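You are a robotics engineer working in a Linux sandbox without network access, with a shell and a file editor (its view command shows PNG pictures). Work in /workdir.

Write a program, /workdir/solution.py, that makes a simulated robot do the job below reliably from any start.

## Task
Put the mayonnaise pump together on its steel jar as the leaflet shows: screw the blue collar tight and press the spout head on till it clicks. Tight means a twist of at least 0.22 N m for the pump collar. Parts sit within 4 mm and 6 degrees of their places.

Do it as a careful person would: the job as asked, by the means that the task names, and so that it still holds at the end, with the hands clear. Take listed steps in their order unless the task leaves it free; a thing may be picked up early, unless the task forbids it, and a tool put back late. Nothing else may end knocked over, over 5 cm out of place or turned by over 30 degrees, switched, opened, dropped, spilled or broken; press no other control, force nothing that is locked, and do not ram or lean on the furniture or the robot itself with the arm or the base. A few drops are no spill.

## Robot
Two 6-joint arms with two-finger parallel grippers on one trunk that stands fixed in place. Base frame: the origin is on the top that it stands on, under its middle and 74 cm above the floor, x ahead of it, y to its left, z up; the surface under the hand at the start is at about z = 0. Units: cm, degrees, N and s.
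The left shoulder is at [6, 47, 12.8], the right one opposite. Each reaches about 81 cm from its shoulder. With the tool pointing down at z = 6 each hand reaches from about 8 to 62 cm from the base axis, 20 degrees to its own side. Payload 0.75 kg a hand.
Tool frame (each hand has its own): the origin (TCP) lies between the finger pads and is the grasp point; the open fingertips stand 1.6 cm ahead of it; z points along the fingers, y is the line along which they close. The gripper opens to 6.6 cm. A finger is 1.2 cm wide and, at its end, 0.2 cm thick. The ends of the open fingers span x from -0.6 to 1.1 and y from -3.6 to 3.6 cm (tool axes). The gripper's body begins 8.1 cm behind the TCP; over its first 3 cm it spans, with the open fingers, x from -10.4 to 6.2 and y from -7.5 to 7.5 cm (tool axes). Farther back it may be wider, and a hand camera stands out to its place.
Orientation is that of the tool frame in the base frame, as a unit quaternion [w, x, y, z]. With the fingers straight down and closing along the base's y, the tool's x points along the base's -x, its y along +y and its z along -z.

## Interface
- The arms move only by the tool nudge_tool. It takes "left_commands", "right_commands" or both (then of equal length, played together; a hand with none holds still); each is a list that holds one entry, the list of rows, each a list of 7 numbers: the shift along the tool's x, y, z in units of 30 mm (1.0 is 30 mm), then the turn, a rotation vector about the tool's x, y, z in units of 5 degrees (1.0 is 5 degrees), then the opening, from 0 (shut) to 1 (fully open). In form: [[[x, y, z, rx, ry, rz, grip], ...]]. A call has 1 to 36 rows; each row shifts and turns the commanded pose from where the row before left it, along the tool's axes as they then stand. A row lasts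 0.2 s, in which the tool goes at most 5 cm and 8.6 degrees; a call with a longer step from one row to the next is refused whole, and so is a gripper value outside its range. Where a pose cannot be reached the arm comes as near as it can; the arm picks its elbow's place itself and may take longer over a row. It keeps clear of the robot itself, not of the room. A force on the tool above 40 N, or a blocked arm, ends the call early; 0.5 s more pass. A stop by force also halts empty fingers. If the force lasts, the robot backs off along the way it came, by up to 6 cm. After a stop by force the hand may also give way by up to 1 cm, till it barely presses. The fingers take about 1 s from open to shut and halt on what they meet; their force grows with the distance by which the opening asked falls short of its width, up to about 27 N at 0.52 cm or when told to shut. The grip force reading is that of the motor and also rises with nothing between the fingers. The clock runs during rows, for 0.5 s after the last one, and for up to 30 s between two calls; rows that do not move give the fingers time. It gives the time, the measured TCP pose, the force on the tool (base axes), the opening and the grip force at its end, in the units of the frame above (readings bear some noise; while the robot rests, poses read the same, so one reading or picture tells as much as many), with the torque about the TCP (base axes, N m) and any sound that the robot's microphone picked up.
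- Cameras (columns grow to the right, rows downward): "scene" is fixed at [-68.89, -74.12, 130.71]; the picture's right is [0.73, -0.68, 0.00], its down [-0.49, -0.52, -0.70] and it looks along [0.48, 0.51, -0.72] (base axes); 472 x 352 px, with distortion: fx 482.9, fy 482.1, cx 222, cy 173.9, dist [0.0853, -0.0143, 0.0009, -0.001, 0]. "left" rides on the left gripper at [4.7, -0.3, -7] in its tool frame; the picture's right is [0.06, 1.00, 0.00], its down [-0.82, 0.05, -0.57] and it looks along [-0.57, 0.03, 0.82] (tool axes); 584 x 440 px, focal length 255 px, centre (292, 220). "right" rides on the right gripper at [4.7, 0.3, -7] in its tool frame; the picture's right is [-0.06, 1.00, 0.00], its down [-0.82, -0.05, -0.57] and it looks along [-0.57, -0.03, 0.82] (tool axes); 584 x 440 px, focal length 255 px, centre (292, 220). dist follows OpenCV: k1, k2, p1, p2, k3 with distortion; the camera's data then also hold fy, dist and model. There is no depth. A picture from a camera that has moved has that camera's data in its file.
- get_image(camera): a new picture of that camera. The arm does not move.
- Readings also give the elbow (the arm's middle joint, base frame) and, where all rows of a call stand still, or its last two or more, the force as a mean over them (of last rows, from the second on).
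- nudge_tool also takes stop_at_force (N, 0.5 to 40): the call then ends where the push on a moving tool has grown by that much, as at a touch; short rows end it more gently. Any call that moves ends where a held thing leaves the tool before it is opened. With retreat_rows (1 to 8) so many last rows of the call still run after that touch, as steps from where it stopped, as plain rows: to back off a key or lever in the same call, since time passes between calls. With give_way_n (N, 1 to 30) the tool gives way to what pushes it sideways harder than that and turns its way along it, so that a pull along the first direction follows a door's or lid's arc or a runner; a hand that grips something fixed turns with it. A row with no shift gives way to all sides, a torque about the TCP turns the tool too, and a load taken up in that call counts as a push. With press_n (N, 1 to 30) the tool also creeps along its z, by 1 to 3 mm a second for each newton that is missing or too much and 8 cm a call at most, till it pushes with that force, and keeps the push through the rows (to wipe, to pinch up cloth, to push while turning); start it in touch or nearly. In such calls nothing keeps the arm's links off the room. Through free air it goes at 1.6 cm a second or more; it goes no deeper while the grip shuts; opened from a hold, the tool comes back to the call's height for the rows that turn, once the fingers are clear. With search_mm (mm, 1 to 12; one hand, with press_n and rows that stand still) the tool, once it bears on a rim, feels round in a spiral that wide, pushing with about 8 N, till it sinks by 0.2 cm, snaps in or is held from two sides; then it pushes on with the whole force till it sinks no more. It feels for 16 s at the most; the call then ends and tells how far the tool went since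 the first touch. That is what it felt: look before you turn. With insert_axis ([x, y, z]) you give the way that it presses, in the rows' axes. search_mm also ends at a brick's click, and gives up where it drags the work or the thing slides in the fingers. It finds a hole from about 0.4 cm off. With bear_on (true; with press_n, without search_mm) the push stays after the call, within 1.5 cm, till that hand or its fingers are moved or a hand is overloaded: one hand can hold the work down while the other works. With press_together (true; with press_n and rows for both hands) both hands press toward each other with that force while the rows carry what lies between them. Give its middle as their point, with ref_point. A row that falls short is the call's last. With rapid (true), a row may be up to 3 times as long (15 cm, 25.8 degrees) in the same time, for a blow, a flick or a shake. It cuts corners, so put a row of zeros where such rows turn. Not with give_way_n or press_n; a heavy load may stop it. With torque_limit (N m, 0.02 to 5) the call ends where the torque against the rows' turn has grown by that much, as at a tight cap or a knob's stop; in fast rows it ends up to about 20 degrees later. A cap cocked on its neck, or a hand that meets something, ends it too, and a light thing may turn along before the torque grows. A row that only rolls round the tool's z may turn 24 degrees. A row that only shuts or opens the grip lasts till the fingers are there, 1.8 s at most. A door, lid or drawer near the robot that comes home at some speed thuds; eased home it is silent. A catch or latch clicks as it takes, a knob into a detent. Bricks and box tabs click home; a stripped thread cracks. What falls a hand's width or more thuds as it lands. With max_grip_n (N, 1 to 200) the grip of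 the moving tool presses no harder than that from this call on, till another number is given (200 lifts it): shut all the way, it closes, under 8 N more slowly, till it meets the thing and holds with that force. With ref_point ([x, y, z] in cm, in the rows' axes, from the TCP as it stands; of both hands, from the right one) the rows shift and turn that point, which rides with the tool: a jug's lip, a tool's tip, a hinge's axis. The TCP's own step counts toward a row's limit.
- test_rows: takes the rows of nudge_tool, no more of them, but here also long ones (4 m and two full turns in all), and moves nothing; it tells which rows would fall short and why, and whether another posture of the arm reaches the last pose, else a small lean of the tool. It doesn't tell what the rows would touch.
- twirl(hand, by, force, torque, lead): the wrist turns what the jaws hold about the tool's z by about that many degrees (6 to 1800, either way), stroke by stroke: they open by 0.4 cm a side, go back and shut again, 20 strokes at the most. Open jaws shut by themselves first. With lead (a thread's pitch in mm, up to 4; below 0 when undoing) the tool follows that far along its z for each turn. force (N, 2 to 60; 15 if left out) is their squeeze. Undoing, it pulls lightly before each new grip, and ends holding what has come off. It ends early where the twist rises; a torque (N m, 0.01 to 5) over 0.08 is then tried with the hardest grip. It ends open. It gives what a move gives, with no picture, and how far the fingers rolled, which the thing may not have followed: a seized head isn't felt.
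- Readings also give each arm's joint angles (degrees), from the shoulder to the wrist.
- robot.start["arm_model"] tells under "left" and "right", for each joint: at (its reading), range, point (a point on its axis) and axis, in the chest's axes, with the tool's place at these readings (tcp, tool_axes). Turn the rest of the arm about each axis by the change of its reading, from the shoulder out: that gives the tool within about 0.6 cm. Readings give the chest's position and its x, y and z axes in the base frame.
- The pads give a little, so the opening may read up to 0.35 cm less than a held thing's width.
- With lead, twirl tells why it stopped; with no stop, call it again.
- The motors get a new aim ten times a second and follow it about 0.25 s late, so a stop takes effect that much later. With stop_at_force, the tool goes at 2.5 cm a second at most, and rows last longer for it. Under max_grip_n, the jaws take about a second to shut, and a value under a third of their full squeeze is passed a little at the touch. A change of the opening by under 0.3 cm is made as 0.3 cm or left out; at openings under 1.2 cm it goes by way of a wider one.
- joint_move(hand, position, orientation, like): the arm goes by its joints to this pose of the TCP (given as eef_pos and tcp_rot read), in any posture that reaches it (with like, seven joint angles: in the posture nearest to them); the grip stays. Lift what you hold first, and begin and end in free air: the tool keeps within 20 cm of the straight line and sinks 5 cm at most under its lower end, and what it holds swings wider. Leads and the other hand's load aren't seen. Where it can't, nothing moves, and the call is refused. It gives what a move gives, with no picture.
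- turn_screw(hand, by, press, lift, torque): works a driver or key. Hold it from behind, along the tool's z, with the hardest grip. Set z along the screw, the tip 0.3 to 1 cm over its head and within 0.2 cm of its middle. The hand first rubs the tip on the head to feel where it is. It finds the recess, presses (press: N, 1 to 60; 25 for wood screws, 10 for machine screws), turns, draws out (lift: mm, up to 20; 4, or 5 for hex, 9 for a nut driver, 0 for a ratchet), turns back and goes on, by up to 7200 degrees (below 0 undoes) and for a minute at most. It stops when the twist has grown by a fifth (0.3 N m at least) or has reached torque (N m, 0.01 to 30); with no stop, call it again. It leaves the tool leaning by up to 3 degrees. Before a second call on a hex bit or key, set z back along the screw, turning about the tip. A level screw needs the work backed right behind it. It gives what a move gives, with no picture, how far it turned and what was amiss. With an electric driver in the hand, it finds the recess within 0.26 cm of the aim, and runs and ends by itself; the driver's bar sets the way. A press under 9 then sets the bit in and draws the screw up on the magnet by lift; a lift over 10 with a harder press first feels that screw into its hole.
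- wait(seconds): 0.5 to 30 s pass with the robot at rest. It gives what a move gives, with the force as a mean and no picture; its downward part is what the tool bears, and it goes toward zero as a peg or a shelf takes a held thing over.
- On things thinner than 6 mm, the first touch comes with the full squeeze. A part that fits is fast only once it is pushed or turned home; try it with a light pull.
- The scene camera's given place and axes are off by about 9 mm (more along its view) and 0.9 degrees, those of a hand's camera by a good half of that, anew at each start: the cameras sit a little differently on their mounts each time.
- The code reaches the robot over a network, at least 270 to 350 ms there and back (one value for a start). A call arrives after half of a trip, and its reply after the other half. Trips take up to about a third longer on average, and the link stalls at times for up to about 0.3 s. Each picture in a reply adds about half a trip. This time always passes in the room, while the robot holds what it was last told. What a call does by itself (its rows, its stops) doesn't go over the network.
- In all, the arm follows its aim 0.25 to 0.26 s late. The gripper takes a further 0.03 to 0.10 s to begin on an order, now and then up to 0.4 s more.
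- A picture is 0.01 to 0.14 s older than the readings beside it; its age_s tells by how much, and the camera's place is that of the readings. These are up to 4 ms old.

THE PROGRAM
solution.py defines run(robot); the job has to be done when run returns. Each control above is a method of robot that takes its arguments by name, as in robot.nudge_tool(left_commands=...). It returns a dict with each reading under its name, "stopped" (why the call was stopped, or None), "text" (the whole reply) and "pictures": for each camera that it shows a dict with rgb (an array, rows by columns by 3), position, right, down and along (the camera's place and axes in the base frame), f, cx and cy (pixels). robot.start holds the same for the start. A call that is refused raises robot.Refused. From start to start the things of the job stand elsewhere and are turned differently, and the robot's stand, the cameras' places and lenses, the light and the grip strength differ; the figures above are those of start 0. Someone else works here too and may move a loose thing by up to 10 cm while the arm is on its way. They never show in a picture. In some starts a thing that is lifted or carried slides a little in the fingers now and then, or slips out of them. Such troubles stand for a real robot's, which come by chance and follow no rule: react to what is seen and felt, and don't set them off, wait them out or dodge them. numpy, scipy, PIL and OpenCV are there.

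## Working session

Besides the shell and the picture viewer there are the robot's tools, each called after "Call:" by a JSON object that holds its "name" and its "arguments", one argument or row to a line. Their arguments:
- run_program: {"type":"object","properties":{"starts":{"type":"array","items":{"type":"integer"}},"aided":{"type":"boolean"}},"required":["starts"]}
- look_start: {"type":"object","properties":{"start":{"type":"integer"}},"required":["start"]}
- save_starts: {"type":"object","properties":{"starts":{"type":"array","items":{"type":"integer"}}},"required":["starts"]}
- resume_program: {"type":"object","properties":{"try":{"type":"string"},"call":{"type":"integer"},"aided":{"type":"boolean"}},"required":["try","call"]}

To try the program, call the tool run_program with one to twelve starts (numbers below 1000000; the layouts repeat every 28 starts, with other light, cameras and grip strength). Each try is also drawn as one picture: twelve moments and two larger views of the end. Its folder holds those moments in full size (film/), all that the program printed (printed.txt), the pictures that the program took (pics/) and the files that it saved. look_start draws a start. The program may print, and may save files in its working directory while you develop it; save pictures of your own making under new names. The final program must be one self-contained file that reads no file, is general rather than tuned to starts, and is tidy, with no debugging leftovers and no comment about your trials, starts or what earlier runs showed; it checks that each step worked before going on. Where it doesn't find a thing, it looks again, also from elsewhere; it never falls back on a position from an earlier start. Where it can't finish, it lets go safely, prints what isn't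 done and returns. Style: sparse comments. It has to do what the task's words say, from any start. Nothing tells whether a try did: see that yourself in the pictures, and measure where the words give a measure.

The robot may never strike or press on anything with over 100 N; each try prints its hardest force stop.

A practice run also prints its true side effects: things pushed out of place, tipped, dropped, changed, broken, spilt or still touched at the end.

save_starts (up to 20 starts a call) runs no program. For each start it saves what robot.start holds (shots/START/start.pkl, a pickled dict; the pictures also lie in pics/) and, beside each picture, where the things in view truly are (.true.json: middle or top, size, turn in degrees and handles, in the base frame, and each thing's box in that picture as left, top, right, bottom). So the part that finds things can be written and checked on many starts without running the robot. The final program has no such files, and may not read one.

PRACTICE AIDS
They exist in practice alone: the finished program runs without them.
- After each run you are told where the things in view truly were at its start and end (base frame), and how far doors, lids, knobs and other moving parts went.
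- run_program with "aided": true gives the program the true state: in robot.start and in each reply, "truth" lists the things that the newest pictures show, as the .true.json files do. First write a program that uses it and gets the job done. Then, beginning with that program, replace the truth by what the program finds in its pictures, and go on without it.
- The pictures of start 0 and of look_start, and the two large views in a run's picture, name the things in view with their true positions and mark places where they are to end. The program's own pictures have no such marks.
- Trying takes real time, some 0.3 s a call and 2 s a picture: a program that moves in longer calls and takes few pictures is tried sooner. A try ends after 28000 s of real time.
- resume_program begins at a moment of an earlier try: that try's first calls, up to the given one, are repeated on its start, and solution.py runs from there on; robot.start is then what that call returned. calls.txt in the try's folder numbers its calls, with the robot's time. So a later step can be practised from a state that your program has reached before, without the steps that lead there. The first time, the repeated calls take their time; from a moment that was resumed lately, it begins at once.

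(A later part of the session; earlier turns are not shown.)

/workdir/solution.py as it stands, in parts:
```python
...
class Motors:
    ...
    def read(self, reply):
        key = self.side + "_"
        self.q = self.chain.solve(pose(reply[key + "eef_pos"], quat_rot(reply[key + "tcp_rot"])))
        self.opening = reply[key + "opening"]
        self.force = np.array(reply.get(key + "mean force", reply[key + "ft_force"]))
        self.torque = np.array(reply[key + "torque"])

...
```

View /workdir/runs/034_start6006/film.png

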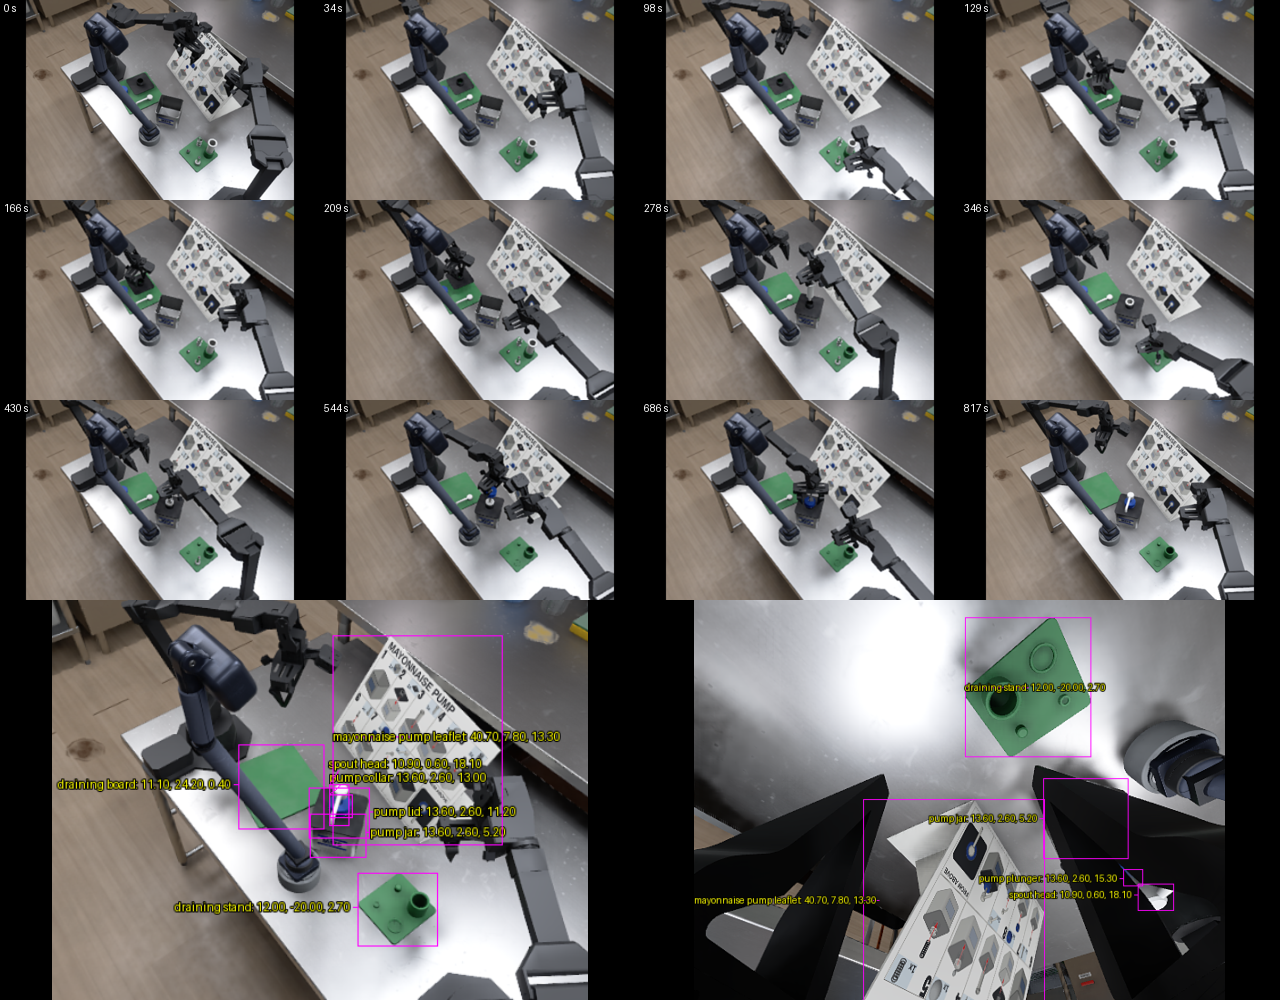

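View /workdir/runs/034_start3003/film.png

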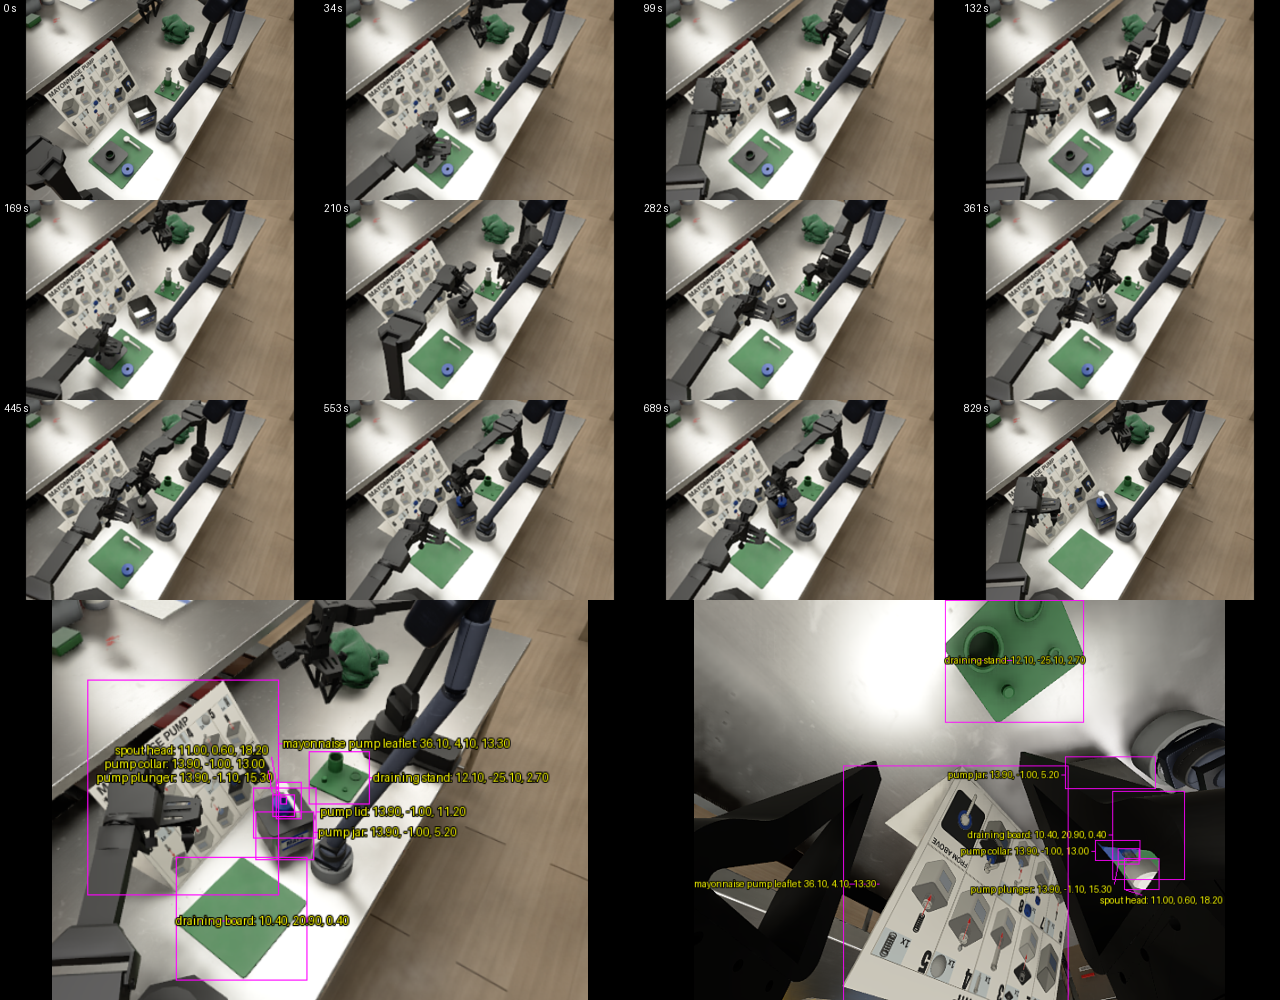

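```bash
cd /workdir && python3 -c "import ast;ast.parse(open('solution.py').read());print('parses')" && grep -nE "^import|^from" solution.py && grep -n "#" solution.py | head -40; ls runs/034_start3003
```

```text
parses
5:from collections import namedtuple
6:from itertools import product
8:import cv2
9:import numpy as np
22:# ---------------------------------------------------------------- geometry
155:# ---------------------------------------------------------------- motors
161:    STRETCHED = 35  # below this elbow angle the arm settles late
242:# ---------------------------------------------------------------- belief
379:# ---------------------------------------------------------------- shapes
433:# An edge gives, for an eye in the thing's own frame, rows of point, outward direction and tangent.
496:# The colour change that an edge shows when it is crossed outward; ANY is a change of any kind.
608:# ---------------------------------------------------------------- sight
615:# Edge points: place in the camera's axes, pixel, normal, colour change, pixel shift per twist, edge's number.
793:# ---------------------------------------------------------------- arms
1054:# ---------------------------------------------------------------- the job
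1056:# grip: height on the part; width: the opening when it is held; tilt: the fingers' preferred lean;
1057:# free, rims, release, rest: heights of the part's foot over its base's foot, at which it passes over
1058:# everything, meets a rim, is let go and ends; opening: how far to let go;
1059:# slack, lean: how far off its height and the upright it may be and still count as in place.
1085:    # ---- finding things
1232:    # ---- taking a part
1350:    # ---- fitting a part
1517:        # Lifting a part that has caught on would take the pump along.
1529:    # ---- the collar
1595:    # ---- the whole
calls.txt
film
film.png
pics
printed.txt
solution.py
```

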